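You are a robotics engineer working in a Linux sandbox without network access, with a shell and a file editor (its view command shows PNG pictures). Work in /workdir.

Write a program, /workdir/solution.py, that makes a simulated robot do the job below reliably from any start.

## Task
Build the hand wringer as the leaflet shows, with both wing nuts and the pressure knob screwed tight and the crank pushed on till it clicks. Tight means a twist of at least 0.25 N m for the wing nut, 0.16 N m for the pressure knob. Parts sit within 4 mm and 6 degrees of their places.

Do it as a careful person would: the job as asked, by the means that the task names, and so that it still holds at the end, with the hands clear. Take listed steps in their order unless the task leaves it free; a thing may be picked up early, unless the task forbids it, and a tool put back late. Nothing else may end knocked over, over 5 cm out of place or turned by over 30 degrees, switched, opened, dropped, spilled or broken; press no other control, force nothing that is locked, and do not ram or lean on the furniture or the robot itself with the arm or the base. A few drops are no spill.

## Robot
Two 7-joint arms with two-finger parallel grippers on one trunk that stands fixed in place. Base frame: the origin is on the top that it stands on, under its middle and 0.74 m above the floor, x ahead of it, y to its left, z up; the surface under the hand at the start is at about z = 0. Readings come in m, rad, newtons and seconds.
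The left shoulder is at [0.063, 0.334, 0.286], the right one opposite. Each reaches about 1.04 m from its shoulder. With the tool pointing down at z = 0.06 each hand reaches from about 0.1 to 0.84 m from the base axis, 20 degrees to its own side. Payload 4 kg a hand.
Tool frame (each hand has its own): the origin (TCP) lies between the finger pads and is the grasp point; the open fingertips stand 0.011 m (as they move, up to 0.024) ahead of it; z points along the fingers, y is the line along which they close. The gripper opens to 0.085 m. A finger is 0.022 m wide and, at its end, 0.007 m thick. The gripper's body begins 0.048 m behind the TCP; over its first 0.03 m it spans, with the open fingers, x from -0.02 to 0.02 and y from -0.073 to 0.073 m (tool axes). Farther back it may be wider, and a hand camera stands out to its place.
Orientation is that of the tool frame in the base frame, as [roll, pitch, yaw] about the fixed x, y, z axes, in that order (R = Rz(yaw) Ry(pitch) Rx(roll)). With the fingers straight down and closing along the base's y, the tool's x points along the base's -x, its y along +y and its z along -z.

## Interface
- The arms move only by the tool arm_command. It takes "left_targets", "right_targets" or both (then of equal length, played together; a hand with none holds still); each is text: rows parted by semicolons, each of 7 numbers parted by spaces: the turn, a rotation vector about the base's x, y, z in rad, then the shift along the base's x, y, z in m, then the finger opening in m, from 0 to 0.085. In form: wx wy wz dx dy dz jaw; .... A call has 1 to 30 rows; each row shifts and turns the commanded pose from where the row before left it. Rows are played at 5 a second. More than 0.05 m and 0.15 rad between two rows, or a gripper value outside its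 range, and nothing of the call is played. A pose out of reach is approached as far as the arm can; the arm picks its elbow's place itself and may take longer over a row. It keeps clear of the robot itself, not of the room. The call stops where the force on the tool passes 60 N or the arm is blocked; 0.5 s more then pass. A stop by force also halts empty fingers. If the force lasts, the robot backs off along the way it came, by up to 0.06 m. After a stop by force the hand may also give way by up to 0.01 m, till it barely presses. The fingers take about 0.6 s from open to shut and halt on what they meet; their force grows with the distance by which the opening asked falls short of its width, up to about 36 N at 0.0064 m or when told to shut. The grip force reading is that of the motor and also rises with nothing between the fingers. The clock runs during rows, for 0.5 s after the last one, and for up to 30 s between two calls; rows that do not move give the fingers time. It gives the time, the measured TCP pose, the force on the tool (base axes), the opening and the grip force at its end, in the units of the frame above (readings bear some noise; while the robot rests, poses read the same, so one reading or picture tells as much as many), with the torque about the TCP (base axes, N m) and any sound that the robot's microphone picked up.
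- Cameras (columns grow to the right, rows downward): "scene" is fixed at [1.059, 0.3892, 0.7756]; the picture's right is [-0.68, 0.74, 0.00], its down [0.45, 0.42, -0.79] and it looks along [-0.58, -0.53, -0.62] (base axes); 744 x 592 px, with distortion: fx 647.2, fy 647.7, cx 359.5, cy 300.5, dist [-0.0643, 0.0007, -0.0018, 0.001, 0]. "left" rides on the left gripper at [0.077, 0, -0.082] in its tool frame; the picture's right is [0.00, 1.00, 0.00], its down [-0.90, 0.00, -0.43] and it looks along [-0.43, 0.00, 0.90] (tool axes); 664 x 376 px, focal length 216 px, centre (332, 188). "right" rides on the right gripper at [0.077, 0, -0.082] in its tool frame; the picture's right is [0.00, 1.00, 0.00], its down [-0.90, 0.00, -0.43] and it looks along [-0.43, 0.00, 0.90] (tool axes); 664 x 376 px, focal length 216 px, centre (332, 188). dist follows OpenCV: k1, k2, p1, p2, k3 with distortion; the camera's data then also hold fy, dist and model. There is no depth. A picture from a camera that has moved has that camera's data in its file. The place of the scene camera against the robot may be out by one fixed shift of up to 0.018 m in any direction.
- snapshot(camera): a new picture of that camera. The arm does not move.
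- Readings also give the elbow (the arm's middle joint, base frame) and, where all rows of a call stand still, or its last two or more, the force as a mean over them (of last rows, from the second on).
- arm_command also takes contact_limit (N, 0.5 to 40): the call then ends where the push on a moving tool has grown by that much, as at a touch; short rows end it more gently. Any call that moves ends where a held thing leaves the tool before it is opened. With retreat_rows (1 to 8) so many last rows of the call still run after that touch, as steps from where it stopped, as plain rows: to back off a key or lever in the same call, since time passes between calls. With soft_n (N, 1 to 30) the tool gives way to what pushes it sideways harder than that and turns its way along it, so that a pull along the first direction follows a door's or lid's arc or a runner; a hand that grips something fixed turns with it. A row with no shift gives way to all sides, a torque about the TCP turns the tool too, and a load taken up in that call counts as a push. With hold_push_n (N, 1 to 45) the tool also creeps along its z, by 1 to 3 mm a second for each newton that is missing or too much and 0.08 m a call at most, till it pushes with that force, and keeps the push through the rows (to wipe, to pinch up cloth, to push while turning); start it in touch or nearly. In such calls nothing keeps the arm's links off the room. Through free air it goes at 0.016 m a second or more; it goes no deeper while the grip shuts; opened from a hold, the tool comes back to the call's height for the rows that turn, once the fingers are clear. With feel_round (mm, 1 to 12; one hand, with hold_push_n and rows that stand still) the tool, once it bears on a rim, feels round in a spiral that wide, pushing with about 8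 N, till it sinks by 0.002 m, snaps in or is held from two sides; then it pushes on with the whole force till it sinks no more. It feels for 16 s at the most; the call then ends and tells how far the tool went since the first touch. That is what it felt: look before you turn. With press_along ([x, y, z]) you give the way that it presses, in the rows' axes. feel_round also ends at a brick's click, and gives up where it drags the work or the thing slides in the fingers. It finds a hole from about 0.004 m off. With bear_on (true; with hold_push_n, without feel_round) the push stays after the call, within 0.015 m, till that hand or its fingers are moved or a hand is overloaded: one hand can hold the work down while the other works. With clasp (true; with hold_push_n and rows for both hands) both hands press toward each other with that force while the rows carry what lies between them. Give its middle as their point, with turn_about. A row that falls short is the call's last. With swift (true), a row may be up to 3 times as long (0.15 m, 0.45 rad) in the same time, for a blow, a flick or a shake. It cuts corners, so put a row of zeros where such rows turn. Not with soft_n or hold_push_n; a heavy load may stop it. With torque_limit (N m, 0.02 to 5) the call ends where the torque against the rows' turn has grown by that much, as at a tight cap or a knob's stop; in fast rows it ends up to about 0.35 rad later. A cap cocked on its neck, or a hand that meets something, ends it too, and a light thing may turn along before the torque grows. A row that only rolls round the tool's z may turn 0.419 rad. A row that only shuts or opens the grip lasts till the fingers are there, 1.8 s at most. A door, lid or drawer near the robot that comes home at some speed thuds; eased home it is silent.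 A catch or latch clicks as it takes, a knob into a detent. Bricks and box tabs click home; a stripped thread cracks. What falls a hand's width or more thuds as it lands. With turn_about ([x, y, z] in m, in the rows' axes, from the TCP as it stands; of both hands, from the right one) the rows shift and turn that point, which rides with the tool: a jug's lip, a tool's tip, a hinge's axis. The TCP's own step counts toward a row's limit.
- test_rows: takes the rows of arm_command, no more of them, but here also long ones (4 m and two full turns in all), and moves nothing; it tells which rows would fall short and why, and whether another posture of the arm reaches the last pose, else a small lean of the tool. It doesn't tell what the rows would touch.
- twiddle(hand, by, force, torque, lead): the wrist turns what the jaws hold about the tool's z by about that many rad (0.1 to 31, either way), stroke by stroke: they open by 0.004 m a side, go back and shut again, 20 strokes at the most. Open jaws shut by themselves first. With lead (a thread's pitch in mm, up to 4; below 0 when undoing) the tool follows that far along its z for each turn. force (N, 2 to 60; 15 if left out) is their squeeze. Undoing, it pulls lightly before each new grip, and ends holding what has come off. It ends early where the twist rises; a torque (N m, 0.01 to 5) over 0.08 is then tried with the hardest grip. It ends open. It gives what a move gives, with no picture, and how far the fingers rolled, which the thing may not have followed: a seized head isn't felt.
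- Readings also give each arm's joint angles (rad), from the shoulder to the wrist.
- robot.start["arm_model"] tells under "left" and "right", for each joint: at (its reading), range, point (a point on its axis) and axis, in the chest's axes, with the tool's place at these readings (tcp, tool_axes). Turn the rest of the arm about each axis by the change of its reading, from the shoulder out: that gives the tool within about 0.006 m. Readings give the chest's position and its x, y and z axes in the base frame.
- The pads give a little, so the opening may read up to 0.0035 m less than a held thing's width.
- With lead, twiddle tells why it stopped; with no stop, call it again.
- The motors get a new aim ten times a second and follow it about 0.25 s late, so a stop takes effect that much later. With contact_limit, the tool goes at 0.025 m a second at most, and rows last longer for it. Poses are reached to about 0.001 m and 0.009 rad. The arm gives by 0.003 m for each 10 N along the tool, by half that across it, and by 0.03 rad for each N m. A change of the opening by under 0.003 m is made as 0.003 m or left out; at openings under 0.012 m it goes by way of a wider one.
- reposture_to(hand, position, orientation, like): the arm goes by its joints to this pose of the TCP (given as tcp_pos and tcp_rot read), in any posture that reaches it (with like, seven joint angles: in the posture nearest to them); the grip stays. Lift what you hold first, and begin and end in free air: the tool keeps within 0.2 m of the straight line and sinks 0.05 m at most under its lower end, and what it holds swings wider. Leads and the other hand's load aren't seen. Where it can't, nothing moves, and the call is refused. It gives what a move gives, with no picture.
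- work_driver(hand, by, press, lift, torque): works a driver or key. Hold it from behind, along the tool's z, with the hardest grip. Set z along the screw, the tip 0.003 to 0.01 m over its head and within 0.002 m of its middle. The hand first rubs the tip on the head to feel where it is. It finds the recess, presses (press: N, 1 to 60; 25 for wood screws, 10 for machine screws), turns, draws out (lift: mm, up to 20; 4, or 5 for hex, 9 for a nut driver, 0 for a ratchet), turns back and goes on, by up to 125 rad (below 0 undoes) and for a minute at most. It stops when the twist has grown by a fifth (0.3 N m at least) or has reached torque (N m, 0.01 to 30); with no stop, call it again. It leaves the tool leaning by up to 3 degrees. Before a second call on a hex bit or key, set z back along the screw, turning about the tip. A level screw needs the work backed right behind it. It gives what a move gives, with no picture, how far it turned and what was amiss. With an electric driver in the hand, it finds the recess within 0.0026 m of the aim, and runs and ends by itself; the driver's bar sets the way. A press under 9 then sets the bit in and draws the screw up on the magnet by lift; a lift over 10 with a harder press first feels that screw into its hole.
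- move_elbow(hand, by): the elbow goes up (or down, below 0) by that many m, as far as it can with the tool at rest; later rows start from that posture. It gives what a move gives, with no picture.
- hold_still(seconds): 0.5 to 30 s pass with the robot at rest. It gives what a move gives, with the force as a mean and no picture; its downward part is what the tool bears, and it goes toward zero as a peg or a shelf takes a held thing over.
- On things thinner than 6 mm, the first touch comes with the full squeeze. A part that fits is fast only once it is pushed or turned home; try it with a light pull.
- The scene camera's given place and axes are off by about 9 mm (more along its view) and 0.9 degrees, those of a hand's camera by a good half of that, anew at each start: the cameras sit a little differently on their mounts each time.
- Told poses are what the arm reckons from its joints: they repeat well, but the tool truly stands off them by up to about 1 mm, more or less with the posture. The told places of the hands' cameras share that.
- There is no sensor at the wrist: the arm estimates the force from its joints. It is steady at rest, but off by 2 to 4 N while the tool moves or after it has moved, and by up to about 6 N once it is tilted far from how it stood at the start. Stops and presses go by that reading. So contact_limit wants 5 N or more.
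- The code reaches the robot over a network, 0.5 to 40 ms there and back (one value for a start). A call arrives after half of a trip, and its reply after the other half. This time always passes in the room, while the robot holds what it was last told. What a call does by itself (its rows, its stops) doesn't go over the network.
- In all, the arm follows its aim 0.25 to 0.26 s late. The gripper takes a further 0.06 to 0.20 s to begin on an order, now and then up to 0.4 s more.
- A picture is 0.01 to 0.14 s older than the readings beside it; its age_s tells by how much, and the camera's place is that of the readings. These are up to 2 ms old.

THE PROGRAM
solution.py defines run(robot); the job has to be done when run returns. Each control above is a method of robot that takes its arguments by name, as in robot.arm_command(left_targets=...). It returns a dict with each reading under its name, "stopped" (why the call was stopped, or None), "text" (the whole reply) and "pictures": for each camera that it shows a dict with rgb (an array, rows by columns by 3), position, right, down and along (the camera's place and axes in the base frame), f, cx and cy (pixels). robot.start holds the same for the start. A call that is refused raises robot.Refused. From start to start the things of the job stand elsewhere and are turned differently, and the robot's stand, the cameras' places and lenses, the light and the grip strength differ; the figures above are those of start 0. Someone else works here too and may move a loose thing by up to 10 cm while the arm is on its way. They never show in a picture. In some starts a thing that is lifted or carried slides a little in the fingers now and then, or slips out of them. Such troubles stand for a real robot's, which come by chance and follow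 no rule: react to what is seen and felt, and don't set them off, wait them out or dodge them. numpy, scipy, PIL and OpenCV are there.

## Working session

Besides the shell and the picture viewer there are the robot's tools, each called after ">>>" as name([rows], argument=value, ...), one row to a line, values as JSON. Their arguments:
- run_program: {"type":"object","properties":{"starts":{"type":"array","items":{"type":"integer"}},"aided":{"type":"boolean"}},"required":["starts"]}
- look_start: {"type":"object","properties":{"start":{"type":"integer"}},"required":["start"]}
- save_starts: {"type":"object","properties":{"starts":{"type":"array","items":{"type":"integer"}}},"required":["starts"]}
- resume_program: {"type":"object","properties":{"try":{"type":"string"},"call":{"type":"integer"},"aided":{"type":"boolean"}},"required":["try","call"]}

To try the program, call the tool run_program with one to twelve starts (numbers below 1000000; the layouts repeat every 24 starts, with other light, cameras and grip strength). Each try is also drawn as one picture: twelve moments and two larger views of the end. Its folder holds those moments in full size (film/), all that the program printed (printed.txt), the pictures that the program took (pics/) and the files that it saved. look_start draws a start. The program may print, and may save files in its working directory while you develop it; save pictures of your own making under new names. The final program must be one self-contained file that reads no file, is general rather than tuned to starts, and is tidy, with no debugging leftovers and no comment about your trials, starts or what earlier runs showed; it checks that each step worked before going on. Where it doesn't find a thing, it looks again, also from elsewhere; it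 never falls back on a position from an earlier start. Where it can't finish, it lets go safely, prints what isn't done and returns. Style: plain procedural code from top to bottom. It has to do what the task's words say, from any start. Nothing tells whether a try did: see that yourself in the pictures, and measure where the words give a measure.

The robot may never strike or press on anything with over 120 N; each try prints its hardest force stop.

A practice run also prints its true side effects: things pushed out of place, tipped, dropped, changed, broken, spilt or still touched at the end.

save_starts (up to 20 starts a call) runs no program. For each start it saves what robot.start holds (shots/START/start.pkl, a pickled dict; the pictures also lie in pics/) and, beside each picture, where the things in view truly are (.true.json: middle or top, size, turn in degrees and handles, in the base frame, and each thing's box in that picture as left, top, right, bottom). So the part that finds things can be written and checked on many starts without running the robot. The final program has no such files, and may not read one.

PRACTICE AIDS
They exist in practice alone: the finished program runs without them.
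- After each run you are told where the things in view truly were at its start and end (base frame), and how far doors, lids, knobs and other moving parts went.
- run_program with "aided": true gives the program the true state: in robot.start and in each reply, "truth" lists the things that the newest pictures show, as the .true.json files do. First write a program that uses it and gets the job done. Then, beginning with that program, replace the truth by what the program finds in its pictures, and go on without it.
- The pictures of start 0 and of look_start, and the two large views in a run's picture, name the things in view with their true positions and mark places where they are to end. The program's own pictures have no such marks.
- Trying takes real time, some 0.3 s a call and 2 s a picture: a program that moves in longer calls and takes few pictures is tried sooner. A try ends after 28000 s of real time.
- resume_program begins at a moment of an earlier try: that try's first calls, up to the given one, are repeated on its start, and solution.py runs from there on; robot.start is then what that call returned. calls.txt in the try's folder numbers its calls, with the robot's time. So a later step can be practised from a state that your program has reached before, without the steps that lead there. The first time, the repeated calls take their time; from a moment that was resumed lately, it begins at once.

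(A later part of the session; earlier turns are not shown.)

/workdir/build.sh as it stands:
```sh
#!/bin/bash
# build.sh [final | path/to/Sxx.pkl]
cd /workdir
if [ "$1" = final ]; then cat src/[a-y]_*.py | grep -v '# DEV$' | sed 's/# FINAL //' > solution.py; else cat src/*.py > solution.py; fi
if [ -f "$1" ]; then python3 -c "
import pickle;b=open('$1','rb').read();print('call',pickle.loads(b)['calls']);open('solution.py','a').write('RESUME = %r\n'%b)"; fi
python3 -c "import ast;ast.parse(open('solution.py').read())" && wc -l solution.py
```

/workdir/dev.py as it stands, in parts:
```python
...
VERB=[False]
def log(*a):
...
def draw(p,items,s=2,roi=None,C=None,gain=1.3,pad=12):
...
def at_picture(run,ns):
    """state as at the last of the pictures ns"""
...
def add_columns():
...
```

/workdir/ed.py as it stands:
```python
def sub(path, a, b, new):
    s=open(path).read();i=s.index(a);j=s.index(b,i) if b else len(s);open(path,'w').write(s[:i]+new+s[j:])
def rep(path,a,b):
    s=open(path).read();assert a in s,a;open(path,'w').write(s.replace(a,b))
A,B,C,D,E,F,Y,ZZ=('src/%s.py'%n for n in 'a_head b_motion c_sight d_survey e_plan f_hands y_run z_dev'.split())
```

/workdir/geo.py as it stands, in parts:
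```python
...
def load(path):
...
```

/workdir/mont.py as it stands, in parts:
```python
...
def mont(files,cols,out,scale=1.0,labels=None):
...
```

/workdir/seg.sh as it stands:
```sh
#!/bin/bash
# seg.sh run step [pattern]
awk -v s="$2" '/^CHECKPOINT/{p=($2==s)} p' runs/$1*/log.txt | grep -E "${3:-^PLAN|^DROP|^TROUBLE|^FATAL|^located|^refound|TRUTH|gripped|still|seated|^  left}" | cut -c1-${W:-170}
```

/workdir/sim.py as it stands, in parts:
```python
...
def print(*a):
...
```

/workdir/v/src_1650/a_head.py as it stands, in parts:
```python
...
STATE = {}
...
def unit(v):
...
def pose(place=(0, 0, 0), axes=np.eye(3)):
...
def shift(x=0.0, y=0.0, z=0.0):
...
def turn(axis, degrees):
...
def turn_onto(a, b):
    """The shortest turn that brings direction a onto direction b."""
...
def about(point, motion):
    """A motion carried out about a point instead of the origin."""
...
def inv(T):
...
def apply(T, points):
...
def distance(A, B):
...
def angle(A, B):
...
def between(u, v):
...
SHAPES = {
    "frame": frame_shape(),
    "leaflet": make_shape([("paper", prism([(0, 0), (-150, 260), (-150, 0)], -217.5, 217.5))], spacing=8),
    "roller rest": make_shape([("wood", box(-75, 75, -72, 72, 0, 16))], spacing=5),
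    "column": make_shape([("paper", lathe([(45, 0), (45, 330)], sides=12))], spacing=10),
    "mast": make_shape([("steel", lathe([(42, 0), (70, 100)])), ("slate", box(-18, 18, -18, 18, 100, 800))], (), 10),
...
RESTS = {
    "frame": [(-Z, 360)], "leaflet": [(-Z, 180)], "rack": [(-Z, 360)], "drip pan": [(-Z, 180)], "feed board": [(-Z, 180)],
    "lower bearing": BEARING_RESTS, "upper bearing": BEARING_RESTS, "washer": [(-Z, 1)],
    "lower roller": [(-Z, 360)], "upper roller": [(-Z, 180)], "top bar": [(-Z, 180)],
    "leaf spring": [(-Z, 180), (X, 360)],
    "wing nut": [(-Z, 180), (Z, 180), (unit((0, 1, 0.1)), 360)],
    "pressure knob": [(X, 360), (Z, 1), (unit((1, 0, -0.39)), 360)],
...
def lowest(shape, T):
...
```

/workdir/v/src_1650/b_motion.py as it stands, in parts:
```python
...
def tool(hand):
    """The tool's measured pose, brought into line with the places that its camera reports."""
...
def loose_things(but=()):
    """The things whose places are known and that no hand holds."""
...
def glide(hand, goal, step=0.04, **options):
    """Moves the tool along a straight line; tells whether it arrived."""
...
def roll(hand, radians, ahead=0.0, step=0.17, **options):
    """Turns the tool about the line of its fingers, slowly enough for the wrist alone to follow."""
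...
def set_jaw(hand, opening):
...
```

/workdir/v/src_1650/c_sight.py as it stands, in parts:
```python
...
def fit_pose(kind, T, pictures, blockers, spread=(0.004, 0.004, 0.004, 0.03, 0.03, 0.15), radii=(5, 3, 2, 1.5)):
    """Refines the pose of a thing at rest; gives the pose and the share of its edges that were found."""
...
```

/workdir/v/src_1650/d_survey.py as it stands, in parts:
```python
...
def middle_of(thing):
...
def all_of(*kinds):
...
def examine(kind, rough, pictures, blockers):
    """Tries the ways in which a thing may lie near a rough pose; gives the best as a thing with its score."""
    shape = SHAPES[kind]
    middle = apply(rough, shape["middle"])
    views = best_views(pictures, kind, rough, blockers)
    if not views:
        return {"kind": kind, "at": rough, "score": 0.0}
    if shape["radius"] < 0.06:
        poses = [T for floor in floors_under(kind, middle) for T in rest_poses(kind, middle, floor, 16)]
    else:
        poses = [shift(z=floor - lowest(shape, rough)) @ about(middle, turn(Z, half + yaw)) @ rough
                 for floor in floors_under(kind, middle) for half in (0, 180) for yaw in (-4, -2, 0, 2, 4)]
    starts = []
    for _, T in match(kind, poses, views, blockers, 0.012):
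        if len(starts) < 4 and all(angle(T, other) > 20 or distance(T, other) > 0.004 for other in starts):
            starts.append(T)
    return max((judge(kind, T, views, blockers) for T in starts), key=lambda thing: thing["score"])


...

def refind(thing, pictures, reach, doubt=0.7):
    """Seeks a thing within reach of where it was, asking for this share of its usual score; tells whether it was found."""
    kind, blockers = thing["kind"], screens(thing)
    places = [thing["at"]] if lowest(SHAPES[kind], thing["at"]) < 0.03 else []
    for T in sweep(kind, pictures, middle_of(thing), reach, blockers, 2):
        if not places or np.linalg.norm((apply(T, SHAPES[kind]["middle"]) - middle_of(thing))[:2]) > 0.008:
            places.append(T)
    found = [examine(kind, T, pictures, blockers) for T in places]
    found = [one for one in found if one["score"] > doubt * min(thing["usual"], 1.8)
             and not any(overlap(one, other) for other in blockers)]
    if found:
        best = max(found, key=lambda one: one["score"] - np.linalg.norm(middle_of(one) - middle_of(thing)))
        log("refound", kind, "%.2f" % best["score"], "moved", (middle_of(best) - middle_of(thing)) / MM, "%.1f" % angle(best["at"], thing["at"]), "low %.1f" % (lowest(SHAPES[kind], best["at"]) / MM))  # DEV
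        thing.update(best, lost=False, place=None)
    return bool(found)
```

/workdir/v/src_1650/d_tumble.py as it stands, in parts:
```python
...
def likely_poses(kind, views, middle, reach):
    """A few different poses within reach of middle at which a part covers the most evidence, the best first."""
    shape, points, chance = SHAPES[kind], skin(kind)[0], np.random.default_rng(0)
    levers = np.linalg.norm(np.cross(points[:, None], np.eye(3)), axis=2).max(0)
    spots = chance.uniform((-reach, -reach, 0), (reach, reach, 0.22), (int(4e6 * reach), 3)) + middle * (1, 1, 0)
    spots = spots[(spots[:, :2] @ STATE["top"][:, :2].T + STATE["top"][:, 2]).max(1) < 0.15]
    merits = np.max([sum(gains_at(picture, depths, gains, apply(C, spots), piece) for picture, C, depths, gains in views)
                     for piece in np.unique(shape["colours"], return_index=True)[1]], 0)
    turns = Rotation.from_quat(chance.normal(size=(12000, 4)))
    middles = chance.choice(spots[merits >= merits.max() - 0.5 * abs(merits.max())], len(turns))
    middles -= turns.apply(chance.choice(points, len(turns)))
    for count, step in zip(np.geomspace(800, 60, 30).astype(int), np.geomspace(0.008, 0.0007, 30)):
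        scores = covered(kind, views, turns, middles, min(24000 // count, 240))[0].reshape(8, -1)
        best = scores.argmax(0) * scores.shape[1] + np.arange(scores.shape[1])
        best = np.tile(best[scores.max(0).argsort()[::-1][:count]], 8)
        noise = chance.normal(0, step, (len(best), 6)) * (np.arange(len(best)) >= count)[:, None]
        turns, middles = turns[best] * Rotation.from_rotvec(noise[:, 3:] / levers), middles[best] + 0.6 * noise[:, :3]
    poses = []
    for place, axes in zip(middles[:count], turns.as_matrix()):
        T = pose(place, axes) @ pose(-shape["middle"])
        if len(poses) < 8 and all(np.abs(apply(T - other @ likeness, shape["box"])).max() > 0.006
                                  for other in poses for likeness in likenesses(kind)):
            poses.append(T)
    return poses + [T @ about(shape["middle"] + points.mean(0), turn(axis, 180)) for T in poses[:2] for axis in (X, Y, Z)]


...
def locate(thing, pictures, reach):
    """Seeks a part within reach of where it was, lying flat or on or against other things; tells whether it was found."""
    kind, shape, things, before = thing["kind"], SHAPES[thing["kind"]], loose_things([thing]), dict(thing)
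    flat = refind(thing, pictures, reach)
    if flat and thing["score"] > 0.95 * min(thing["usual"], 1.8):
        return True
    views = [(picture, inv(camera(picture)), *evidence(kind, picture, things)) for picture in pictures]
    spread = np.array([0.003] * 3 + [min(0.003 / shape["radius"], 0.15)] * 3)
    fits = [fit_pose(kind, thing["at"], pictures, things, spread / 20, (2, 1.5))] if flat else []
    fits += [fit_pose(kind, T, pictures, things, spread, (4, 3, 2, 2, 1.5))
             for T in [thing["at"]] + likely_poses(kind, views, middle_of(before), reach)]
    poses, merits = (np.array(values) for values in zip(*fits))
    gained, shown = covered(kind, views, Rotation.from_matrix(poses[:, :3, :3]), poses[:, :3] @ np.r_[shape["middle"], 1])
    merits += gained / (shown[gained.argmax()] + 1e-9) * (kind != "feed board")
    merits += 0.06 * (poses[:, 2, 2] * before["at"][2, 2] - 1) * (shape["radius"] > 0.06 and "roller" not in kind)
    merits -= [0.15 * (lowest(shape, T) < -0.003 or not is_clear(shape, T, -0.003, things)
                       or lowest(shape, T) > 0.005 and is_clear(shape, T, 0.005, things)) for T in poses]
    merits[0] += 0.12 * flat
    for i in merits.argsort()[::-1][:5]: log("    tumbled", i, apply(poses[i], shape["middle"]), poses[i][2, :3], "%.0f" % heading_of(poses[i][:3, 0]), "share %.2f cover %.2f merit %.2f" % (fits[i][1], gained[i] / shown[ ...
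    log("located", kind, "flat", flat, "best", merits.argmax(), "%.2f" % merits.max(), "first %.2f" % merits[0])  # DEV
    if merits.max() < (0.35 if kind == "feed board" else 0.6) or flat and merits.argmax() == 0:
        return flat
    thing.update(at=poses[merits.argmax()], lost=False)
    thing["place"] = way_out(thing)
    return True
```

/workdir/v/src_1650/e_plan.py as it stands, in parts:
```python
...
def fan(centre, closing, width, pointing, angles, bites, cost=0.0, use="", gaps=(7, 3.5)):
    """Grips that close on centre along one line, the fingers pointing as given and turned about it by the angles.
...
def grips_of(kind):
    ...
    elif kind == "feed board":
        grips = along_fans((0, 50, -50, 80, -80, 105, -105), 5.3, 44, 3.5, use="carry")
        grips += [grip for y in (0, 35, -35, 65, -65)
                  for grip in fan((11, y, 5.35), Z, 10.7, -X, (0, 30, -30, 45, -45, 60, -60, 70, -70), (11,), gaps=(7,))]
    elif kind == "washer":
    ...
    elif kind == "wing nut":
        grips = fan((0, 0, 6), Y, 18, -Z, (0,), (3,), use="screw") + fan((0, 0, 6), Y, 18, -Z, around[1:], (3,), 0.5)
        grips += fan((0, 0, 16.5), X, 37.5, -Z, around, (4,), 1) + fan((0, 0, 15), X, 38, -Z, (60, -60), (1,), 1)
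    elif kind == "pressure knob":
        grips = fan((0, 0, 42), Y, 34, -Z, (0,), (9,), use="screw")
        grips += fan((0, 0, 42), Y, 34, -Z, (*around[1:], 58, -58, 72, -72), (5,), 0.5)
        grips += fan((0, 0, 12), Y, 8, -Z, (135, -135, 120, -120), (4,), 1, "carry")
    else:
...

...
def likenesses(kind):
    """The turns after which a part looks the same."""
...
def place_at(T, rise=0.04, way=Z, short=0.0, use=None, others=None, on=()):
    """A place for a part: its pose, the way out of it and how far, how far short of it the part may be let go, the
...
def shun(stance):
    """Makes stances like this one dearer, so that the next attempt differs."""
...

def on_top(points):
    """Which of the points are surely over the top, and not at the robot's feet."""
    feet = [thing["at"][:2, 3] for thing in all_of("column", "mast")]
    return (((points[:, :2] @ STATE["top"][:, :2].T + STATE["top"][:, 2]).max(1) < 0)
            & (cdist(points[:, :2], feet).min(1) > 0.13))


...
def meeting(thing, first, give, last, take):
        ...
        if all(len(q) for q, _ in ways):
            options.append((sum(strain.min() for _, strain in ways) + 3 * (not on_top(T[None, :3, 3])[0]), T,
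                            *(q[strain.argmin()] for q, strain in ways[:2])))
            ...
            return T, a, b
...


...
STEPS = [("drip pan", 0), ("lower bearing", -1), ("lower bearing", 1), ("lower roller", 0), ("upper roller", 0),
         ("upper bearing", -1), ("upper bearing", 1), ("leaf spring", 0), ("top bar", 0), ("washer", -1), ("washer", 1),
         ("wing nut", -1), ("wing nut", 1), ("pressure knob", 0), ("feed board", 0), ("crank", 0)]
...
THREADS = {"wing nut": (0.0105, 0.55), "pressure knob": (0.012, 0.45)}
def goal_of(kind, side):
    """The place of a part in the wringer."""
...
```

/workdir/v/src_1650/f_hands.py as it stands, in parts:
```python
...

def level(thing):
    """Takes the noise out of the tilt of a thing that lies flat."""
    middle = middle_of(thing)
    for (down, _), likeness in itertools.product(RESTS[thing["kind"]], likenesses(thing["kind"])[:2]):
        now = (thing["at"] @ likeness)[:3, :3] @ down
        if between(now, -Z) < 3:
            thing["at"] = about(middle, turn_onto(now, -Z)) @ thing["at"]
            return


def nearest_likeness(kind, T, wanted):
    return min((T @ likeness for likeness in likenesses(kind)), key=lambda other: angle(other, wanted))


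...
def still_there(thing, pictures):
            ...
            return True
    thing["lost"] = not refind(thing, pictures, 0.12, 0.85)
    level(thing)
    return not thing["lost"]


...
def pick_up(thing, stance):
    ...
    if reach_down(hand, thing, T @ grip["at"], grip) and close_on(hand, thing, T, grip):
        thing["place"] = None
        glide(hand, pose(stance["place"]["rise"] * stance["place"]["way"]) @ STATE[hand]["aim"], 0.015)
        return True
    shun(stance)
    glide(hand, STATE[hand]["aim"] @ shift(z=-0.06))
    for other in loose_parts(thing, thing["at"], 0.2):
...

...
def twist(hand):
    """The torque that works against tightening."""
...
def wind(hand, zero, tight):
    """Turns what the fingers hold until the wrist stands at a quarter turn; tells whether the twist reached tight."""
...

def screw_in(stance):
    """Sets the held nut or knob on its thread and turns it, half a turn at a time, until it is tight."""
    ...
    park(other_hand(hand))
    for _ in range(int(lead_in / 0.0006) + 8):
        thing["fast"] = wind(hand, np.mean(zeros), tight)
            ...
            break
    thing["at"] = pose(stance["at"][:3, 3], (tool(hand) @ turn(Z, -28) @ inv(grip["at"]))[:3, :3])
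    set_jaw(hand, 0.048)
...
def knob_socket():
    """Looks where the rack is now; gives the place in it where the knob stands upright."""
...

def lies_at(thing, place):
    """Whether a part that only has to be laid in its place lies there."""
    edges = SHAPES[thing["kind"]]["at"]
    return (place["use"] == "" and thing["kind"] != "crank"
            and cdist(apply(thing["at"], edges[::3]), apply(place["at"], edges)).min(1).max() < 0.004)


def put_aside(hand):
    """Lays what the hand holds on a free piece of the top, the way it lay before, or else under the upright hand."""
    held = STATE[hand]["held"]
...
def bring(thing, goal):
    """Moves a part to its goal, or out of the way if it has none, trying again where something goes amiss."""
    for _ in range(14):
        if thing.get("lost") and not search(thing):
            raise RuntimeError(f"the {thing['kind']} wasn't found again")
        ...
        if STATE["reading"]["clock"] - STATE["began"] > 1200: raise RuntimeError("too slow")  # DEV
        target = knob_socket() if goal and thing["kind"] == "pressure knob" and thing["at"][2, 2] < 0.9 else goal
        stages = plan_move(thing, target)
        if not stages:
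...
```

```bash
cd /workdir; cat > e.py <<'E'
from ed import *
TU='src/d_tumble.py'
rep(D,"for T in starts), key=lambda thing: thing[\"score\"])","for T in starts + [rough]), key=lambda thing: thing[\"score\"])")
rep(TU,"for T in [thing[\"at\"]] + likely_poses(kind, views, middle_of(before), reach)]","for T in [thing[\"at\"], *thing.get(\"bound for\", []), *likely_poses(kind, views, middle_of(before), reach)]]")
rep(F,"""    for _ in range(14):
        if thing.get("lost")""","""    thing["bound for"] = [goal["at"]] if goal else []
    for _ in range(14):
        if thing.get("lost")""")
E
python3 e.py; ./build.sh; cat > t30.py <<'E'
from dev import *
import time
VERB[0]=True
for run,kind,side,a in (('021_start76','leaf spring',0,68),('021_start78','leaf spring',0,94),('021_start89','leaf spring',0,100),('021_start92','leaf spring',0,66),('021_start92','top bar',0,84),('021_start87','lower bearing',1,132)):
    P=at_picture(run,list(range(a,a+7)));add_columns()
    thing=next(t for t in all_of(kind) if t.get('lost'))
    gs=[goal_of(kind,s)['at'] for s in ((1,-1) if side else (0,))]
    thing['bound for']=[min(gs,key=lambda G:distance(G,thing['at']))]
    print('==',run,kind,middle_of(thing),[p['hand'][0] for p in P]);
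    ok=locate(thing,P,0.17);print(ok,(inv(thing['bound for'][0])@thing['at'])[:3,3]*1000)
E
python3 t30.py 2>&1 | grep -v 'judge\|sweep' | cut -c1-150
```

```text
2324 solution.py
== 021_start76 leaf spring [ 0.325 -0.189  0.183] ['r', 'r', 'r', 'r', 'r', 'r', 'r']
    tumbled 1 [ 0.323 -0.189  0.149] [ 0.084 -0.007  0.996] 0 share 0.77 cover -0.40 merit 0.36
    tumbled 3 [ 0.284 -0.016  0.174] [ 0.914 -0.247  0.323] -115 share 0.17 cover 0.14 merit 0.27
    tumbled 7 [0.309 0.022 0.185] [ 0.914  0.367 -0.173] -111 share 0.21 cover 0.11 merit 0.25
    tumbled 8 [ 0.332 -0.096  0.044] [ 0.064 -0.997 -0.032] -45 share 0.28 cover 0.11 merit 0.18
    tumbled 6 [ 0.32  -0.171  0.081] [-0.644  0.604  0.469] 33 share 0.24 cover 0.11 merit 0.16
located leaf spring flat False best 1 0.36 first -0.70
False [ 0.066  0.025 35.2  ]
== 021_start78 leaf spring [ 0.324 -0.291  0.183] ['r', 'r', 'r', 'r', 'r', 'r', 'r']
    tumbled 2 [ 0.32  -0.291  0.104] [ 0.677  0.355 -0.645] -159 share 0.27 cover 0.42 merit 0.44
    tumbled 4 [ 0.324 -0.297  0.114] [-0.194  0.276 -0.941] 176 share 0.35 cover 0.33 merit 0.42
    tumbled 5 [ 0.331 -0.255  0.058] [-0.381 -0.833  0.402] 153 share 0.33 cover 0.24 merit 0.38
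    tumbled 3 [ 0.333 -0.282  0.086] [-0.406 -0.588  0.7  ] 169 share 0.32 cover 0.23 merit 0.38
    tumbled 15 [ 0.332 -0.281  0.087] [0.419 0.587 0.692] -12 share 0.29 cover 0.25 merit 0.37
located leaf spring flat False best 2 0.44 first -1.39
False [ 0.001  0.034 35.2  ]
== 021_start89 leaf spring [ 0.364 -0.116  0.233] ['r', 'r', 'r', 'r', 'r', 'r', 'r']
    tumbled 1 [ 0.365 -0.116  0.149] [-0.038  0.004  0.999] 45 share 0.71 cover -0.36 merit 0.35
    tumbled 9 [ 0.469 -0.244  0.218] [ 0.622 -0.755  0.207] 119 share 0.18 cover 0.17 merit 0.15
    tumbled 3 [ 0.455 -0.212  0.164] [-0.529  0.75   0.397] -101 share 0.13 cover 0.20 merit 0.15
    tumbled 2 [ 0.462 -0.228  0.184] [-0.432  0.76   0.486] -106 share 0.13 cover 0.18 merit 0.14
    tumbled 12 [ 0.46  -0.226  0.181] [ 0.439 -0.76   0.48 ] 74 share 0.12 cover 0.19 merit 0.13
located leaf spring flat False best 1 0.35 first -0.33
False [-0.021  0.027 85.2  ]
== 021_start92 leaf spring [ 0.375 -0.24   0.183] ['r', 'r', 'r', 'r', 'r', 'r', 'r']
    tumbled 3 [ 0.378 -0.232  0.126] [-0.002 -0.113 -0.994] 2 share 0.29 cover 0.33 merit 0.35
    tumbled 2 [ 0.377 -0.239  0.115] [ 0.142 -0.253 -0.957] -0 share 0.25 cover 0.33 merit 0.32
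    tumbled 11 [ 0.378 -0.239  0.118] [-0.131 -0.243  0.961] -179 share 0.32 cover 0.10 merit 0.27
    tumbled 6 [ 0.372 -0.224  0.074] [-0.39  -0.742  0.545] 154 share 0.19 cover 0.24 merit 0.25
    tumbled 10 [ 0.378 -0.238  0.118] [0.131 0.242 0.961] 1 share 0.33 cover 0.07 merit 0.24
located leaf spring flat False best 3 0.35 first -1.19
False [-0.031  0.024 35.2  ]
== 021_start92 top bar [ 0.375 -0.24   0.211] ['r', 'r', 'r', 'r', 'r', 'r', 'r']
    tumbled 1 [ 0.374 -0.239  0.175] [0.002 0.001 1.   ] 0 share 0.59 cover 0.42 merit 0.86
    tumbled 2 [ 0.37  -0.206  0.146] [ 0.018 -0.004 -1.   ] -179 share 0.26 cover 0.58 merit 0.57
    tumbled 11 [ 0.37  -0.207  0.154] [-0.024  0.002  1.   ] 1 share 0.23 cover 0.47 merit 0.55
    tumbled 10 [ 0.37  -0.208  0.154] [ 0.025 -0.002  1.   ] -179 share 0.23 cover 0.46 merit 0.54
    tumbled 12 [ 0.37  -0.207  0.146] [-0.024 -0.002 -1.   ] 1 share 0.27 cover 0.53 merit 0.52
located top bar flat False best 1 0.86 first 0.09
True [-0.961  0.849  0.123]
== 021_start87 lower bearing [ 0.325 -0.402  0.186] ['r', 'r', 'r', 'r', 'r', 'r', 'r']
    tumbled 1 [ 0.325 -0.402  0.068] [0.002 0.011 1.   ] -1 share 0.59 cover 0.13 merit 0.71
    tumbled 2 [ 0.414 -0.457  0.201] [-0.929 -0.321 -0.183] 105 share 0.26 cover 0.45 merit 0.56
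    tumbled 4 [ 0.416 -0.456  0.197] [-0.808 -0.587 -0.047] 144 share 0.23 cover 0.46 merit 0.54
    tumbled 3 [ 0.412 -0.45   0.205] [0.997 0.003 0.071] 84 share 0.24 cover 0.44 merit 0.52
    tumbled 5 [ 0.414 -0.445  0.201] [-1.    -0.018 -0.01 ] -42 share 0.28 cover 0.35 merit 0.48
located lower bearing flat False best 1 0.71 first -0.46
True [ 0.207  0.108 -0.683]
```

```bash
cd /workdir; cat > t31.py <<'E'
from dev import *
ims=[]
for run,a in (('021_start76',68),('021_start78',94),('021_start92',66)):
    P=at_picture(run,list(range(a,a+7)));add_columns()
    G=goal_of('leaf spring',0)['at'];th=loose_things()
    for V in (P,):
        T,s=fit_pose('leaf spring',G,V,th,[0.003]*3+[0.025]*3,(4,3,2,2,1.5));print(run,(inv(G)@T)[:3,3]*1000,angle(G,T),s)
    ims+=[cv2.resize(draw(P[i],[('leaf spring',G)],2,'auto',pad=25),(420,300)) for i in (1,3,4)]
mont(ims,3,'v/t.png')
E
python3 t31.py; sed -n '/^def colour_odds/,/^def colour_shares/p' src/c_sight.py; grep -n -A8 '^COLOURS\|^TONES\|^def spring_shape' src/*.py | cut -c1-170 | head -40
```

```text
021_start76 [-0.894 -0.103  1.464] 4.771925629052651 0.7702595011987254
021_start78 [-0.557  0.512  1.749] 0.6696415731333321 0.7124690308013482
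021_start92 [ 0.328 -1.184  1.863] 2.055925429183556 0.5549692025871734
def colour_odds(tones):
    """For each colour, how well every cell's tones agree with it."""
    return {colour: (1 + cv2.transform(np.square((tones - np.float32(mean)) / np.float32(spread)), np.ones((1, 3))) / 5)
            ** -4 / np.float32(np.prod(spread)) for colour, (mean, spread) in TONES.items()}


def colour_shares(tones, colours):
src/a_head.py:181:def spring_shape():
src/a_head.py-182-    bow = [(y, 15.6 * (1 - (y / 101) ** 2)) for y in np.linspace(-101, 101, 10)]
src/a_head.py-183-    pieces = [np.array([(x, y, z + up) for x in (-12, 12) for y, z in bow[i:i + 2] for up in (0, 3.8)])
src/a_head.py-184-              for i in range(9)]
src/a_head.py-185-    pieces += [box(-5.7, 5.7, 101 * side, 124 * side, 0, 3.8) for side in (1, -1)]
src/a_head.py-186-    return make_shape([("slate", p) for p in pieces], spacing=3)
src/a_head.py-187-
src/a_head.py-188-
src/a_head.py-189-def pan_shape():
--
src/c_sight.py:7:TONES = {
src/c_sight.py-8-    "wood": ((0.0, 0.0, -0.05), (0.065, 0.07, 0.35)),
src/c_sight.py-9-    "green": ((-0.46, 0.08, -0.75), (0.14, 0.09, 0.33)),
src/c_sight.py-10-    "red": ((0.72, 0.07, -1.05), (0.18, 0.12, 0.42)),
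src/c_sight.py-11-    "black": ((-0.07, 0.18, -1.2), (0.08, 0.13, 0.38)),
src/c_sight.py-12-    "brown": ((0.15, 0.08, -0.72), (0.07, 0.09, 0.3)),
src/c_sight.py-13-    "brass": ((0.07, -0.42, -0.65), (0.12, 0.22, 0.5)),
src/c_sight.py-14-    "slate": ((-0.21, 0.35, -0.95), (0.08, 0.11, 0.33)),
src/c_sight.py-15-    "steel": ((-0.14, 0.26, -0.2), (0.07, 0.1, 0.42)),
```

View /workdir/v/t.png

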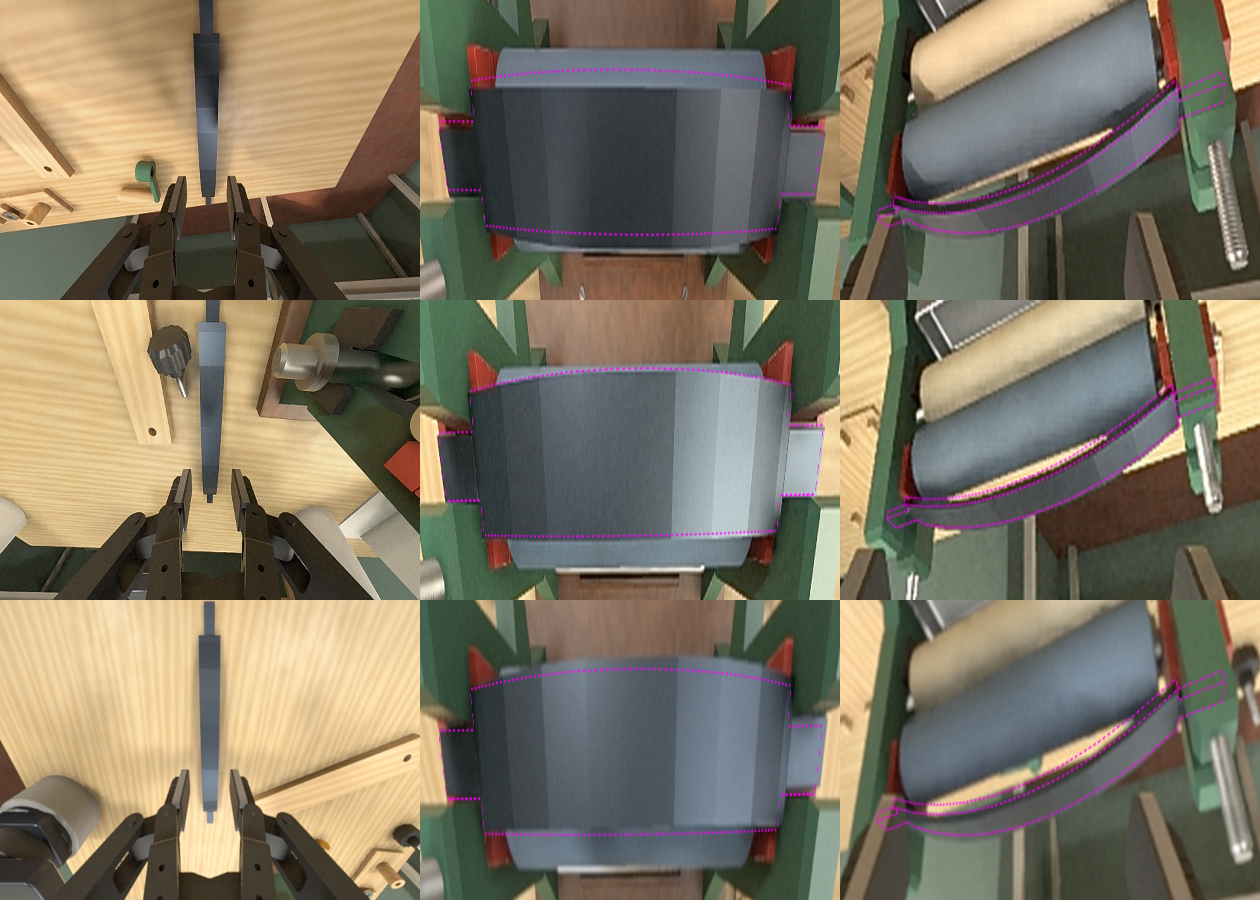

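```bash
cd /workdir; cat > t32.py <<'E'
from dev import *
import re
for d in sorted(glob.glob('runs/021_start*')):
    run=os.path.basename(d)[:11];step=None;last=-1;want=None
    L=open(d+'/log.txt').read().splitlines();out=[]
    for i,l in enumerate(L):
        if l.startswith('CHECKPOINT'):step=int(l.split()[1]);done=False
        if l.startswith('picture'):last=int(l.split()[1])
        if l.startswith('DROP'):want=last
        if l.startswith('located') and want is not None:
            kind,side=STEPS[step]
            if kind in l:
                P=at_picture(run,list(range(max(want+1,last-5),last+1)));add_columns()
                thing=next((t for t in all_of(kind) if t.get('lost')),None)
                if thing:
                    G=goal_of(kind,side)['at'];r=SHAPES[kind]['radius']
                    T,s=fit_pose(kind,G,P,loose_things([thing]),[0.003]*3+[min(0.003/r,.15)]*3,(4,3,2,2,1.5))
                    tr=pickle.load(open(d+'/P%03d.pkl'%last,'rb'))['truth'] or []
                    e=min([np.linalg.norm(t['centre']-apply(G,SHAPES[kind]['middle'])) for t in tr if t['name'].endswith(kind)],default=9)
                    out.append('%s %.2f (%.0f mm)'%(kind,s,e*1000))
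            want=None
    print(run,'; '.join(out))
E
python3 t32.py
```

```text
021_start72 upper roller 0.68 (3 mm); upper bearing 0.38 (11 mm)
021_start73 upper bearing 0.63 (2 mm); washer 0.20 (189 mm)
021_start74 upper bearing 0.77 (2 mm); top bar 0.78 (2 mm); washer 0.76 (0 mm); wing nut 0.23 (7 mm); wing nut 0.23 (7 mm)
021_start75 washer 0.39 (201 mm); wing nut 0.30 (212 mm); feed board 0.38 (1007 mm)
021_start76 leaf spring 0.78 (2 mm); washer 0.88 (0 mm); wing nut 0.23 (7 mm)
021_start77 lower bearing 0.67 (1 mm); upper roller 0.77 (2 mm); upper bearing 0.21 (196 mm)
021_start78 upper bearing 0.81 (2 mm); leaf spring 0.72 (2 mm); washer 0.80 (1 mm); wing nut 0.30 (7 mm)
021_start79 upper bearing 0.76 (1 mm); upper bearing 0.80 (2 mm); top bar 0.84 (1 mm); wing nut 0.26 (7 mm)
021_start87 lower bearing 0.60 (0 mm)
021_start89 lower roller 0.69 (2 mm); upper roller 0.28 (158 mm); upper bearing 0.76 (2 mm); upper bearing 0.73 (2 mm); leaf spring 0.71 (2 mm)
021_start92 upper bearing 0.55 (1 mm); leaf spring 0.56 (3 mm); top bar 0.61 (1 mm)
021_start93 upper bearing 0.66 (2 mm); top bar 0.20 (270 mm); wing nut 0.35 (2 mm)
```

```bash
cd /workdir; for s in 11 12; do W=150 ./seg.sh 021_start93 $s '^PLAN|^DROP|^TROUBLE|^FATAL|^located|TRUTH|gripped|still|seated|^  left|NOTE wind|force'| head -24; echo; done
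```

```text
PLAN wing nut [('right', 1.3, 0.0), ('right', 0.1, 0.0)] rough [ 0.002  0.001 -1.   ] [-0.033 -0.018 30.996] [0.2  0.08 0.  ]
  TRUTH 113 est-true [ 0.2   -1.401 -1.31 ] yaw 35.3 -145.0 tilt 0 true in frame [ 20.581 185.993  10.814]
  gripped wing nut 17.2 of 33.5 43.0
DROP wing nut 8.0 [0.2   0.08  0.051] in frame [0.076 0.305 0.05 ]
TROUBLE the wing nut slipped out of the fingers
PLAN wing nut [('right', 0.1, 0.0), ('right', 0.0, 0.0)] screw [ 0.  0. -1.] [ 0.     0.    27.393] 
  TRUTH 117 est-true [-0.432 -0.812 -1.011] yaw 145.3 -35.0 tilt 0 true in frame [ 72.201 311.569  10.738]
  gripped wing nut 18.1 of 18.0 42.9
  TRUTH 119 est-true [ 0.26  -0.626 -0.945] yaw -59.8 113.0 tilt 1 true in frame [  19.34  -111.465  214.154]
497 arm_command {'contact_limit': 12} 1166.8 stopped in row 3 (right hand): the force on the tool changed by as much as was asked; the commanded pose 
  left 7.5 slack 0.0105
NOTE wind q7 1.29 twist 0.13 w 17.6 z 212.6 [-1.7  0.1  7.7]
NOTE wind q7 1.52 twist 0.05 w 17.6 z 212.6 [-1.   1.5  6.6]
NOTE wind q7 1.35 twist 0.07 w 17.6 z 212.4 [-1.6  0.6  5.5]
NOTE wind q7 1.53 twist 0.01 w 17.6 z 212.4 [-0.6  0.6  6.3]
NOTE wind q7 1.33 twist 0.01 w 17.6 z 212.7 [-0.5  0.6  5.9]
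NOTE wind q7 1.53 twist 0.03 w 17.6 z 212.7 [-0.7 -0.1  6.7]
NOTE wind q7 1.33 twist -0.07 w 17.6 z 211.2 [-1.2  0.5  5.8]
NOTE wind q7 1.53 twist 0.05 w 17.6 z 211.1 [-1.7  0.5  5.9]
NOTE wind q7 1.34 twist 0.05 w 17.6 z 210.5 [-0.2 -0.2  4.3]
NOTE wind q7 1.55 twist 0.08 w 17.6 z 210.5 [-0.2  0.4  6. ]
NOTE wind q7 1.33 twist 0.08 w 17.6 z 209.3 [-0.5 -0.5  5.5]
NOTE wind q7 1.55 twist 0.01 w 17.6 z 209.2 [-1.9  1.2  6.5]
NOTE wind q7 1.32 twist -0.08 w 17.6 z 208.9 [-1.8  2.7  3. ]

PLAN wing nut [('right', 0.0, 0.0), ('right', 0.0, 0.0)] screw [ 0.  0. -1.] [ 0.     0.    27.393] 
  TRUTH 123 est-true [-0.815 -1.456 -1.522] yaw 6.2 6.0 tilt 0 true in frame [172.517 -81.447  11.323]
  gripped wing nut 18.1 of 18.0 42.8
  TRUTH 125 est-true [-0.163 -1.809 -0.036] yaw -26.5 153.0 tilt 0 true in frame [-18.287 112.904 213.846]
629 arm_command {'contact_limit': 12} 1456.6 stopped in row 3 (right hand): the force on the tool changed by as much as was asked; the commanded pose 
  left 8.1 slack 0.0105
NOTE wind q7 1.56 twist 0.11 w 18.1 z 213.0 [-2.7  1.2  6.6]
NOTE wind q7 1.54 twist 0.01 w 18.1 z 212.9 [-1.9  1.1  6.8]
NOTE wind q7 1.53 twist -0.03 w 18.1 z 212.6 [ 2.  -0.4  5.5]
NOTE wind q7 1.56 twist 0.04 w 18.1 z 211.4 [ 1.  -0.3  5.5]
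NOTE wind q7 1.54 twist -0.04 w 18.1 z 211.6 [2.1 0.2 5.9]
NOTE wind q7 1.54 twist 0.01 w 18.1 z 211.1 [-1.8  1.8  5.4]
NOTE wind q7 1.51 twist 0.02 w 18.1 z 210.4 [-1.7  1.9  5.1]
NOTE wind q7 1.52 twist -0.03 w 18.1 z 209.0 [-4.   0.9  6.5]
NOTE wind q7 1.54 twist -0.09 w 18.1 z 208.9 [-0.7  0.5  5.8]
NOTE wind q7 1.50 twist 0.02 w 18.1 z 208.3 [1.1 0.7 4.6]
NOTE wind q7 1.52 twist 0.07 w 18.1 z 208.2 [-0.7 -0.6  5.7]
NOTE wind q7 1.51 twist 0.07 w 18.1 z 206.9 [-1.9  1.   5.2]
NOTE wind q7 1.49 twist 0.02 w 18.1 z 207.7 [-1.   0.2  5.4]
NOTE wind q7 1.50 twist 0.13 w 18.1 z 207.3 [-0.4 -1.2  5.2]
NOTE wind q7 1.49 twist -0.05 w 18.1 z 208.4 [-2.1 -0.6  6. ]
NOTE wind q7 1.49 twist 0.20 w 16.4 z 207.0 [0.9 2.5 3.9]
  TRUTH 127 est-true [-0.843 -0.862 -0.294] yaw -11.3 150.0 tilt 0 true in frame [-17.549 112.163 187.848]
  seated wing nut [-1.648  0.22  -2.113] 9.1 0.51
```

```bash
cd /workdir; W=190 ./seg.sh 021_start93 12 . | awk '/NOTE wind q7 1.49 twist 0.02/{p=1} p' | grep -v '^route\|^picture\|registered\|    fit' | head -42
```

```text
NOTE wind q7 1.49 twist 0.02 w 18.1 z 207.7 [-1.   0.2  5.4]
693 arm_command {} 1634.7 
    right off [ 0.066 -0.136  0.885] 0.4 q [ 0.546  0.112 -0.241  2.096  0.026  0.937 -1.491] F [-0.5  1.2  0.5] T [-0.16 -0.11  0.01] w 48.7
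694 arm_command {} 1639.0 
    right off [ 0.266 -0.136 -0.715] 0.3 q [ 0.239  0.141 -0.595  2.093  0.101  0.932  1.569] F [ 0.2  0.5 -0.4] T [0.   0.05 0.06] w 48.7
695 arm_command {} 1639.7 
    right off [ 0.362 -0.136 -0.08 ] 0.4 q [ 0.237  0.147 -0.593  2.079  0.096  0.953  1.573] F [0.3 0.  0. ] T [0.14 0.18 0.13] w 48.7
696 arm_command {} 1640.8 
    right off [ 0.462  0.064 -0.28 ] 0.5 q [ 0.239  0.148 -0.593  2.077  0.098  0.953  1.573] F [1.8 0.8 0.1] T [0.15 0.3  0.09] w 18.1
697 arm_command {'torque_limit': 0.42} 1646.6 
    right off [-0.134  0.064  0.592] 0.5 q [ 0.543  0.108 -0.25   2.103  0.033  0.929 -1.497] F [-0.4 -1.2  5.2] T [0.13 0.09 0.15] w 18.1
NOTE wind q7 1.50 twist 0.13 w 18.1 z 207.3 [-0.4 -1.2  5.2]
698 arm_command {} 1648.1 
    right off [-0.134  0.064  0.492] 0.5 q [ 0.543  0.108 -0.251  2.103  0.033  0.929 -1.501] F [ 0.1 -0.2  0. ] T [0.13 0.07 0.12] w 48.7
699 arm_command {} 1652.4 
    right off [-0.334 -0.136 -1.308] 0.4 q [ 0.234  0.148 -0.597  2.087  0.094  0.939  1.571] F [-0.6  0.7  1.1] T [-0.07  0.04  0.07] w 48.7
700 arm_command {} 1653.1 
    right off [ 0.562 -0.436  0.72 ] 0.3 q [ 0.236  0.14  -0.597  2.082  0.098  0.948  1.566] F [-0.1  1.3 -0.6] T [-0.11  0.05 -0.04] w 48.7
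701 arm_command {} 1654.2 
    right off [ 0.662 -0.336  0.62 ] 0.3 q [ 0.236  0.14  -0.597  2.082  0.099  0.948  1.564] F [-0.1  1.4 -1.1] T [-0.1   0.01 -0.01] w 18.1
702 arm_command {'torque_limit': 0.42} 1660.0 
    right off [-0.334  0.364  1.687] 0.0 q [ 0.545  0.112 -0.248  2.093  0.03   0.941 -1.492] F [-2.1 -0.6  6. ] T [ 0.12  0.11 -0.03] w 18.1
NOTE wind q7 1.49 twist -0.05 w 18.1 z 208.4 [-2.1 -0.6  6. ]
703 arm_command {} 1661.5 
    right off [-0.434  0.364  1.687] 0.1 q [ 0.545  0.112 -0.248  2.093  0.03   0.941 -1.494] F [ 0.  -0.4  0.3] T [ 0.12  0.05 -0.06] w 48.7
704 arm_command {} 1665.8 
    right off [ 0.366  0.364 -0.513] 0.2 q [ 0.234  0.15  -0.6    2.084  0.099  0.942  1.574] F [-0.4  0.4  0.6] T [-0.02  0.09 -0.03] w 48.7
705 arm_command {} 1666.5 
    right off [-0.138 -0.936 -0.38 ] 0.2 q [ 0.23   0.136 -0.6    2.091  0.096  0.937  1.576] F [ 0.1  1.5 -0.1] T [-0.04  0.09 -0.01] w 48.7
706 arm_command {} 1667.6 
    right off [ 0.162 -0.136 -0.58 ] 0.3 q [ 0.23   0.138 -0.6    2.089  0.096  0.937  1.576] F [ 1.   2.4 -0.2] T [ 0.14 -0.06 -0.03] w 18.1
707 arm_command {'torque_limit': 0.42} 1673.8 
    right off [-0.134  0.164  0.293] 0.2 q [ 0.538  0.112 -0.253  2.1    0.03   0.932 -1.494] F [0.9 2.5 3.9] T [0.1  0.05 0.22] w 16.4
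NOTE wind q7 1.49 twist 0.20 w 16.4 z 207.0 [0.9 2.5 3.9]
708 arm_command {} 1675.3 
    right off [-0.134  0.164  0.193] 0.2 q [ 0.538  0.112 -0.253  2.1    0.031  0.932 -1.494] F [0.8 0.  1. ] T [0.13 0.16 0.05] w 48.7
709 arm_command {} 1679.7 
    right off [-0.434 -0.436 -1.407] 0.1 q [ 0.222  0.145 -0.611  2.094  0.099  0.93   1.571] F [0.2 0.9 0.5] T [-0.14  0.04 -0.07] w 48.7
710 arm_command {} 1680.5 
    right off [-0.438 -0.336  0.32 ] 0.2 q [ 0.22   0.138 -0.611  2.087  0.094  0.941  1.573] F [-1.2  0.4 -0.4] T [ 0.   -0.14 -0.08] w 48.7
711 arm_command {} 1681.6 
    right off [0.162 0.164 2.52 ] 0.5 q [ 0.225  0.14  -0.613  2.077  0.101  0.958  1.567] F [ 0.3 -0.5  5. ] T [0.23 0.15 0.22] w 7.6
```

```bash
cd /workdir; W=165 ./seg.sh 021_start73 9 '^PLAN|^DROP|^TROUBLE|^FATAL|^located|^refound|TRUTH|gripped|still|seated|^  left|stopped|^plan|tumbled 0' | sed -n 5,42p
```

```text
  gripped washer 22.1 of 22.2 42.9
DROP washer 7.9 [ 0.294 -0.353  0.253] in frame [ 0.019 -0.112  0.253]
TROUBLE the washer slipped out of the fingers
located washer flat False best 4 0.51 first -0.14
located washer flat False best 11 0.44 first -0.67
located washer flat False best 2 0.79 first -23.04
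located washer flat False best 5 0.62 first -0.09
plan washer 16 8
PLAN washer [('right', 1.3, 0.0), ('right', 1.4, 0.004)]  [ 0.  0. -1.] [ 0.     0.    20.977] 
  still [-0.027 -0.025 -0.11 ] 0.14
located washer flat False best 5 0.29 first -0.34
located washer flat False best 3 0.81 first -1.11
located washer flat False best 5 0.80 first 0.63
  TRUTH 108 est-true [ 0.38  -1.676 -0.241] yaw -109.1 -99.0 tilt 129 true in frame [  78.927 -172.492    9.133]
plan washer 0 8
PLAN washer [('right', 0.8, 0.0), ('right', 0.3, 0.0)] rough [-0.691  0.63   0.354] [ 14.727 -13.411  -6.294] [ 0.459 -0.32   0.01 ]
  still [-0.179  0.94  -0.485] 0.66
  TRUTH 110 est-true [ 0.202 -0.733 -0.729] yaw -108.9 -99.0 tilt 129 true in frame [  78.927 -172.492    9.133]
450 arm_command {'contact_limit': 14} 1094.3 stopped in row 4 (right hand): the force on the tool changed by as much as was asked; the commanded pose now lies on the
refound pressure knob 1.51 moved [ 0.655 -0.094 -1.067] 1.2 low -0.9
plan washer 0 8
PLAN washer [('right', 0.8, 0.0), ('right', 0.3, 0.0)] rough [-0.69   0.629  0.357] [ 14.702 -13.406  -6.35 ] [ 0.459 -0.32   0.01 ]
  still [0.356 1.069 0.354] 0.18
refound washer 1.27 moved [-17.312  15.457  -6.616] 164.8 low 0.4
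    tumbled 0 [ 0.337 -0.398  0.002] [ 0.003 -0.001  1.   ] -1 share 0.55 cover -0.02 merit 0.65
located washer flat True best 0 0.65 first 0.65
    tumbled 0 [ 0.337 -0.398  0.001] [ 0.06  -0.017  0.998] -1 share 0.50 cover -0.11 merit 0.39
located washer flat False best 0 0.39 first 0.39
located washer flat False best 5 0.37 first -1.68
located washer flat False best 1 0.58 first -2.16
FATAL the washer wasn't found again
```

```bash
cd /workdir; cat > e.py <<'E'
from ed import *
TU='src/d_tumble.py'
rep(TU,"""    merits += gained / (shown[gained.argmax()] + 1e-9) * (kind != "feed board")
""","""    cover = gained / (shown[gained.argmax()] + 1e-9) * (kind != "feed board")
    merits += np.where(merits > 0.48, cover.clip(0.12), cover)
""")
# level: never below the top; applied in refind
sub(F,"def level(thing):","def nearest_likeness","")
rep(F,"""    thing["lost"] = not refind(thing, pictures, 0.12, 0.85)
    level(thing)
""","""    thing["lost"] = not refind(thing, pictures, 0.12, 0.85)
""")
rep(D,"def refind(thing,",'''def level(thing):
    """Takes the noise out of the pose of a thing that lies flat."""
    kind, middle = thing["kind"], middle_of(thing)
    for (down, _), likeness in itertools.product(RESTS[kind], likenesses(kind)[:2]):
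        now = (thing["at"] @ likeness)[:3, :3] @ down
        if between(now, -Z) < (8 if kind == "washer" else 3):
            thing["at"] = about(middle, turn_onto(now, -Z)) @ thing["at"]
            break
    if kind == "washer":
        thing["at"] = shift(z=max(0, -lowest(SHAPES[kind], thing["at"]))) @ thing["at"]


def refind(thing,''')
rep(D,"""        thing.update(best, lost=False, place=None)
""","""        thing.update(best, lost=False, place=None)
        level(thing)
""")
rep(A,'''"wing nut": [(-Z, 180), (Z, 180), (unit((0, 1, 0.1)), 360)],''','''"wing nut": [(-Z, 180), (Z, 180), *((unit(down), 360) for down in ((0.38, 1, 0), (-0.38, 1, 0), (0, 1, 0.5)))],''')
rep(E,""" + fan((0, 0, 15), X, 38, -Z, (60, -60), (1,), 1)
""",""" + fan((0, 0, 15), X, 38, -Z, (60, -60), (1,), 1)
        grips += fan((0, 0, 15), X, 37.5, -Z, (117, -117), (1, 0), 1)
        grips += [grip for roll in (21, -21, 159, -159)
                  for grip in fan((0, 0, 15.5), turn(Z, roll)[:3, 0], 35.5, turn(Z, roll)[:3, 1], (0,), (8.3, 7.5), 1)]
""")
rep(E,"""options.append((sum(strain.min() for _, strain in ways) + 3 * (not on_top(T[None, :3, 3])[0]), T,""",
"""options.append((sum(strain.min() for _, strain in ways) + 25 * max(0, beyond_top(T[:3, 3]) + 0.1), T,""")
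rep(E,'''def on_top(points):''','''def beyond_top(points):
    """How far the points are outside of what is known of the top."""
    return (points[..., :2] @ STATE["top"][:, :2].T + STATE["top"][:, 2]).max(-1)


def on_top(points):''')
rep(E,'''    return (((points[:, :2] @ STATE["top"][:, :2].T + STATE["top"][:, 2]).max(1) < 0)
            & (cdist(points[:, :2], feet).min(1) > 0.13))''','''    return (beyond_top(points) < 0) & (cdist(points[:, :2], feet).min(1) > 0.13)''')
rep(TU,'''spots = spots[(spots[:, :2] @ STATE["top"][:, :2].T + STATE["top"][:, 2]).max(1) < 0.15]''','''spots = spots[beyond_top(spots) < 0.15]''')
rep(F,'''def lies_at(thing, place):''','''def nut_perch():
    """Places on the fitted top bar, where a level hand can stand a wing nut upright."""
    frame, bar = all_of("frame", "top bar")
    poses = [(0.0, bar["at"] @ shift(0, y, 0.012) @ turn(Z, yaw)) for y in (0.055, -0.055) for yaw in range(0, 180, 30)]
    return place_at(poses[0][1], 0.035, others=poses, on=[frame, bar])


def upright_first(thing, goal):
    """The goal, or the place where a knob or nut that has fallen over is stood up on its way there."""
    if goal and thing["kind"] in THREADS and thing["at"][2, 2] < 0.9:
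        return knob_socket() if thing["kind"] == "pressure knob" else nut_perch()
    return goal


def lies_at(thing, place):''')
rep(F,'''        target = knob_socket() if goal and thing["kind"] == "pressure knob" and thing["at"][2, 2] < 0.9 else goal
''','''        target = upright_first(thing, goal)
''')
sub(F,'''    edges = SHAPES[thing["kind"]]["at"]
    return (place''','''def put_aside''','''    edges = SHAPES[thing["kind"]]["at"]
    aside = abs(apply(inv(place["at"]), thing["at"][:3, 3])[1]) * (thing["kind"] == "upper roller")
    return (place["use"] == "" and thing["kind"] != "crank" and aside < 0.0017
            and cdist(apply(thing["at"], edges[::3]), apply(place["at"], edges)).min(1).max() < 0.004)


''')
rep(F,'''        thing["place"] = None
        glide(hand, pose(stance["place"]["rise"] * stance["place"]["way"]) @ STATE[hand]["aim"], 0.015)
        return True
    shun(stance)
''','''        care = {"contact_limit": 25} if thing.pop("place", None) else {}
        if glide(hand, pose(stance["place"]["rise"] * stance["place"]["way"]) @ STATE[hand]["aim"], 0.015, **care) or not care:
            return True
        STATE[hand]["held"], thing["lost"] = None, True
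        set_jaw(hand, grip["opening"])
    shun(stance)
''')
sub(F,'''    for _ in range(int(lead_in / 0.0006) + 8):''','''    thing["at"] = pose(stance["at"][:3, 3], (tool(hand) @ turn(Z, -28)''','''    for _ in range(30):
        thing["fast"] = wind(hand, np.mean(zeros), tight)
        if thing["fast"]:
            break
        set_jaw(hand, 0.048)
        roll(hand, -np.pi)
        zeros.append(twist(hand))
        height = max(height - 0.0006, 0.002)
        if not any(grip_anew(hand, shift(z=height - lower) @ home, grip["width"]) for lower in (0, 0.002)):
            break
''')
rep(F,'''def screw_in(stance):''','''def grip_anew(hand, T, width):
    """Shuts the fingers at the place of T and along its z; tells whether they hold something this wide."""
    arm = STATE[hand]
    if not arm["jaw"]:
        set_jaw(hand, 0.048)
    for _ in range(3):
        arm["aim"] = tool(hand)
        goal = pose(T[:3, 3], (turn_onto(arm["aim"][:3, 2], T[:3, 2]) @ arm["aim"])[:3, :3])
        if glide(hand, goal, 0.004) and distance(tool(hand), goal) < 0.002:
            break
    return -0.0045 < set_jaw(hand, 0) - width < 0.005


def screw_in(stance):''')
E
python3 e.py; ./build.sh; sed -n '/^def all_of/,/^def screens/p' src/d_survey.py; sed -n '/^def screw_in/,/^def push_on/p' src/f_hands.py; cat psim.sh; ls v/layouts | tr '\n' ' '
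```

```text
2359 solution.py
def all_of(*kinds):
    return [thing for thing in STATE["things"] if thing["kind"] in kinds]


def screens(*but):
def screw_in(stance):
    """Sets the held nut or knob on its thread and turns it, half a turn at a time, until it is tight."""
    hand, grip = stance["hand"], stance["grip"]
    arm = STATE[hand]
    thing = arm["held"]["thing"]
    lead_in, tight = THREADS[thing["kind"]]
    joints = np.r_[stance["joints"][:6], -1.9 * arm["signs"][6]]
    spun = turn(Z, np.degrees((stance["joints"] - joints)[6] * arm["signs"][6]))
    end = lower_in({**stance, "at": stance["at"] @ spun, "joints": joints}, 0.0, lead_in)
    home, arm["held"] = end @ inv(arm["held"]["at"]) @ grip["at"], None
    height, zeros = (tool(hand) - end)[2, 3], [0.0]
    park(other_hand(hand))
    for _ in range(30):
        thing["fast"] = wind(hand, np.mean(zeros), tight)
        if thing["fast"]:
            break
        set_jaw(hand, 0.048)
        roll(hand, -np.pi)
        zeros.append(twist(hand))
        height = max(height - 0.0006, 0.002)
        if not any(grip_anew(hand, shift(z=height - lower) @ home, grip["width"]) for lower in (0, 0.002)):
            break
    thing["at"] = pose(stance["at"][:3, 3], (tool(hand) @ turn(Z, -28) @ inv(grip["at"]))[:3, :3])
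    set_jaw(hand, 0.048)
    let_go(hand)


def push_on(stance):
#!/bin/bash
# psim.sh names... -> runs the kinematic sim two at a time
export OMP_NUM_THREADS=1 OPENBLAS_NUM_THREADS=1
printf '%s\n' "$@" | xargs -P2 -I{} sh -c 'timeout 900 python3 sim.py {} 2>&1 | tail -12 | cut -c1-240'
v/layouts 
```

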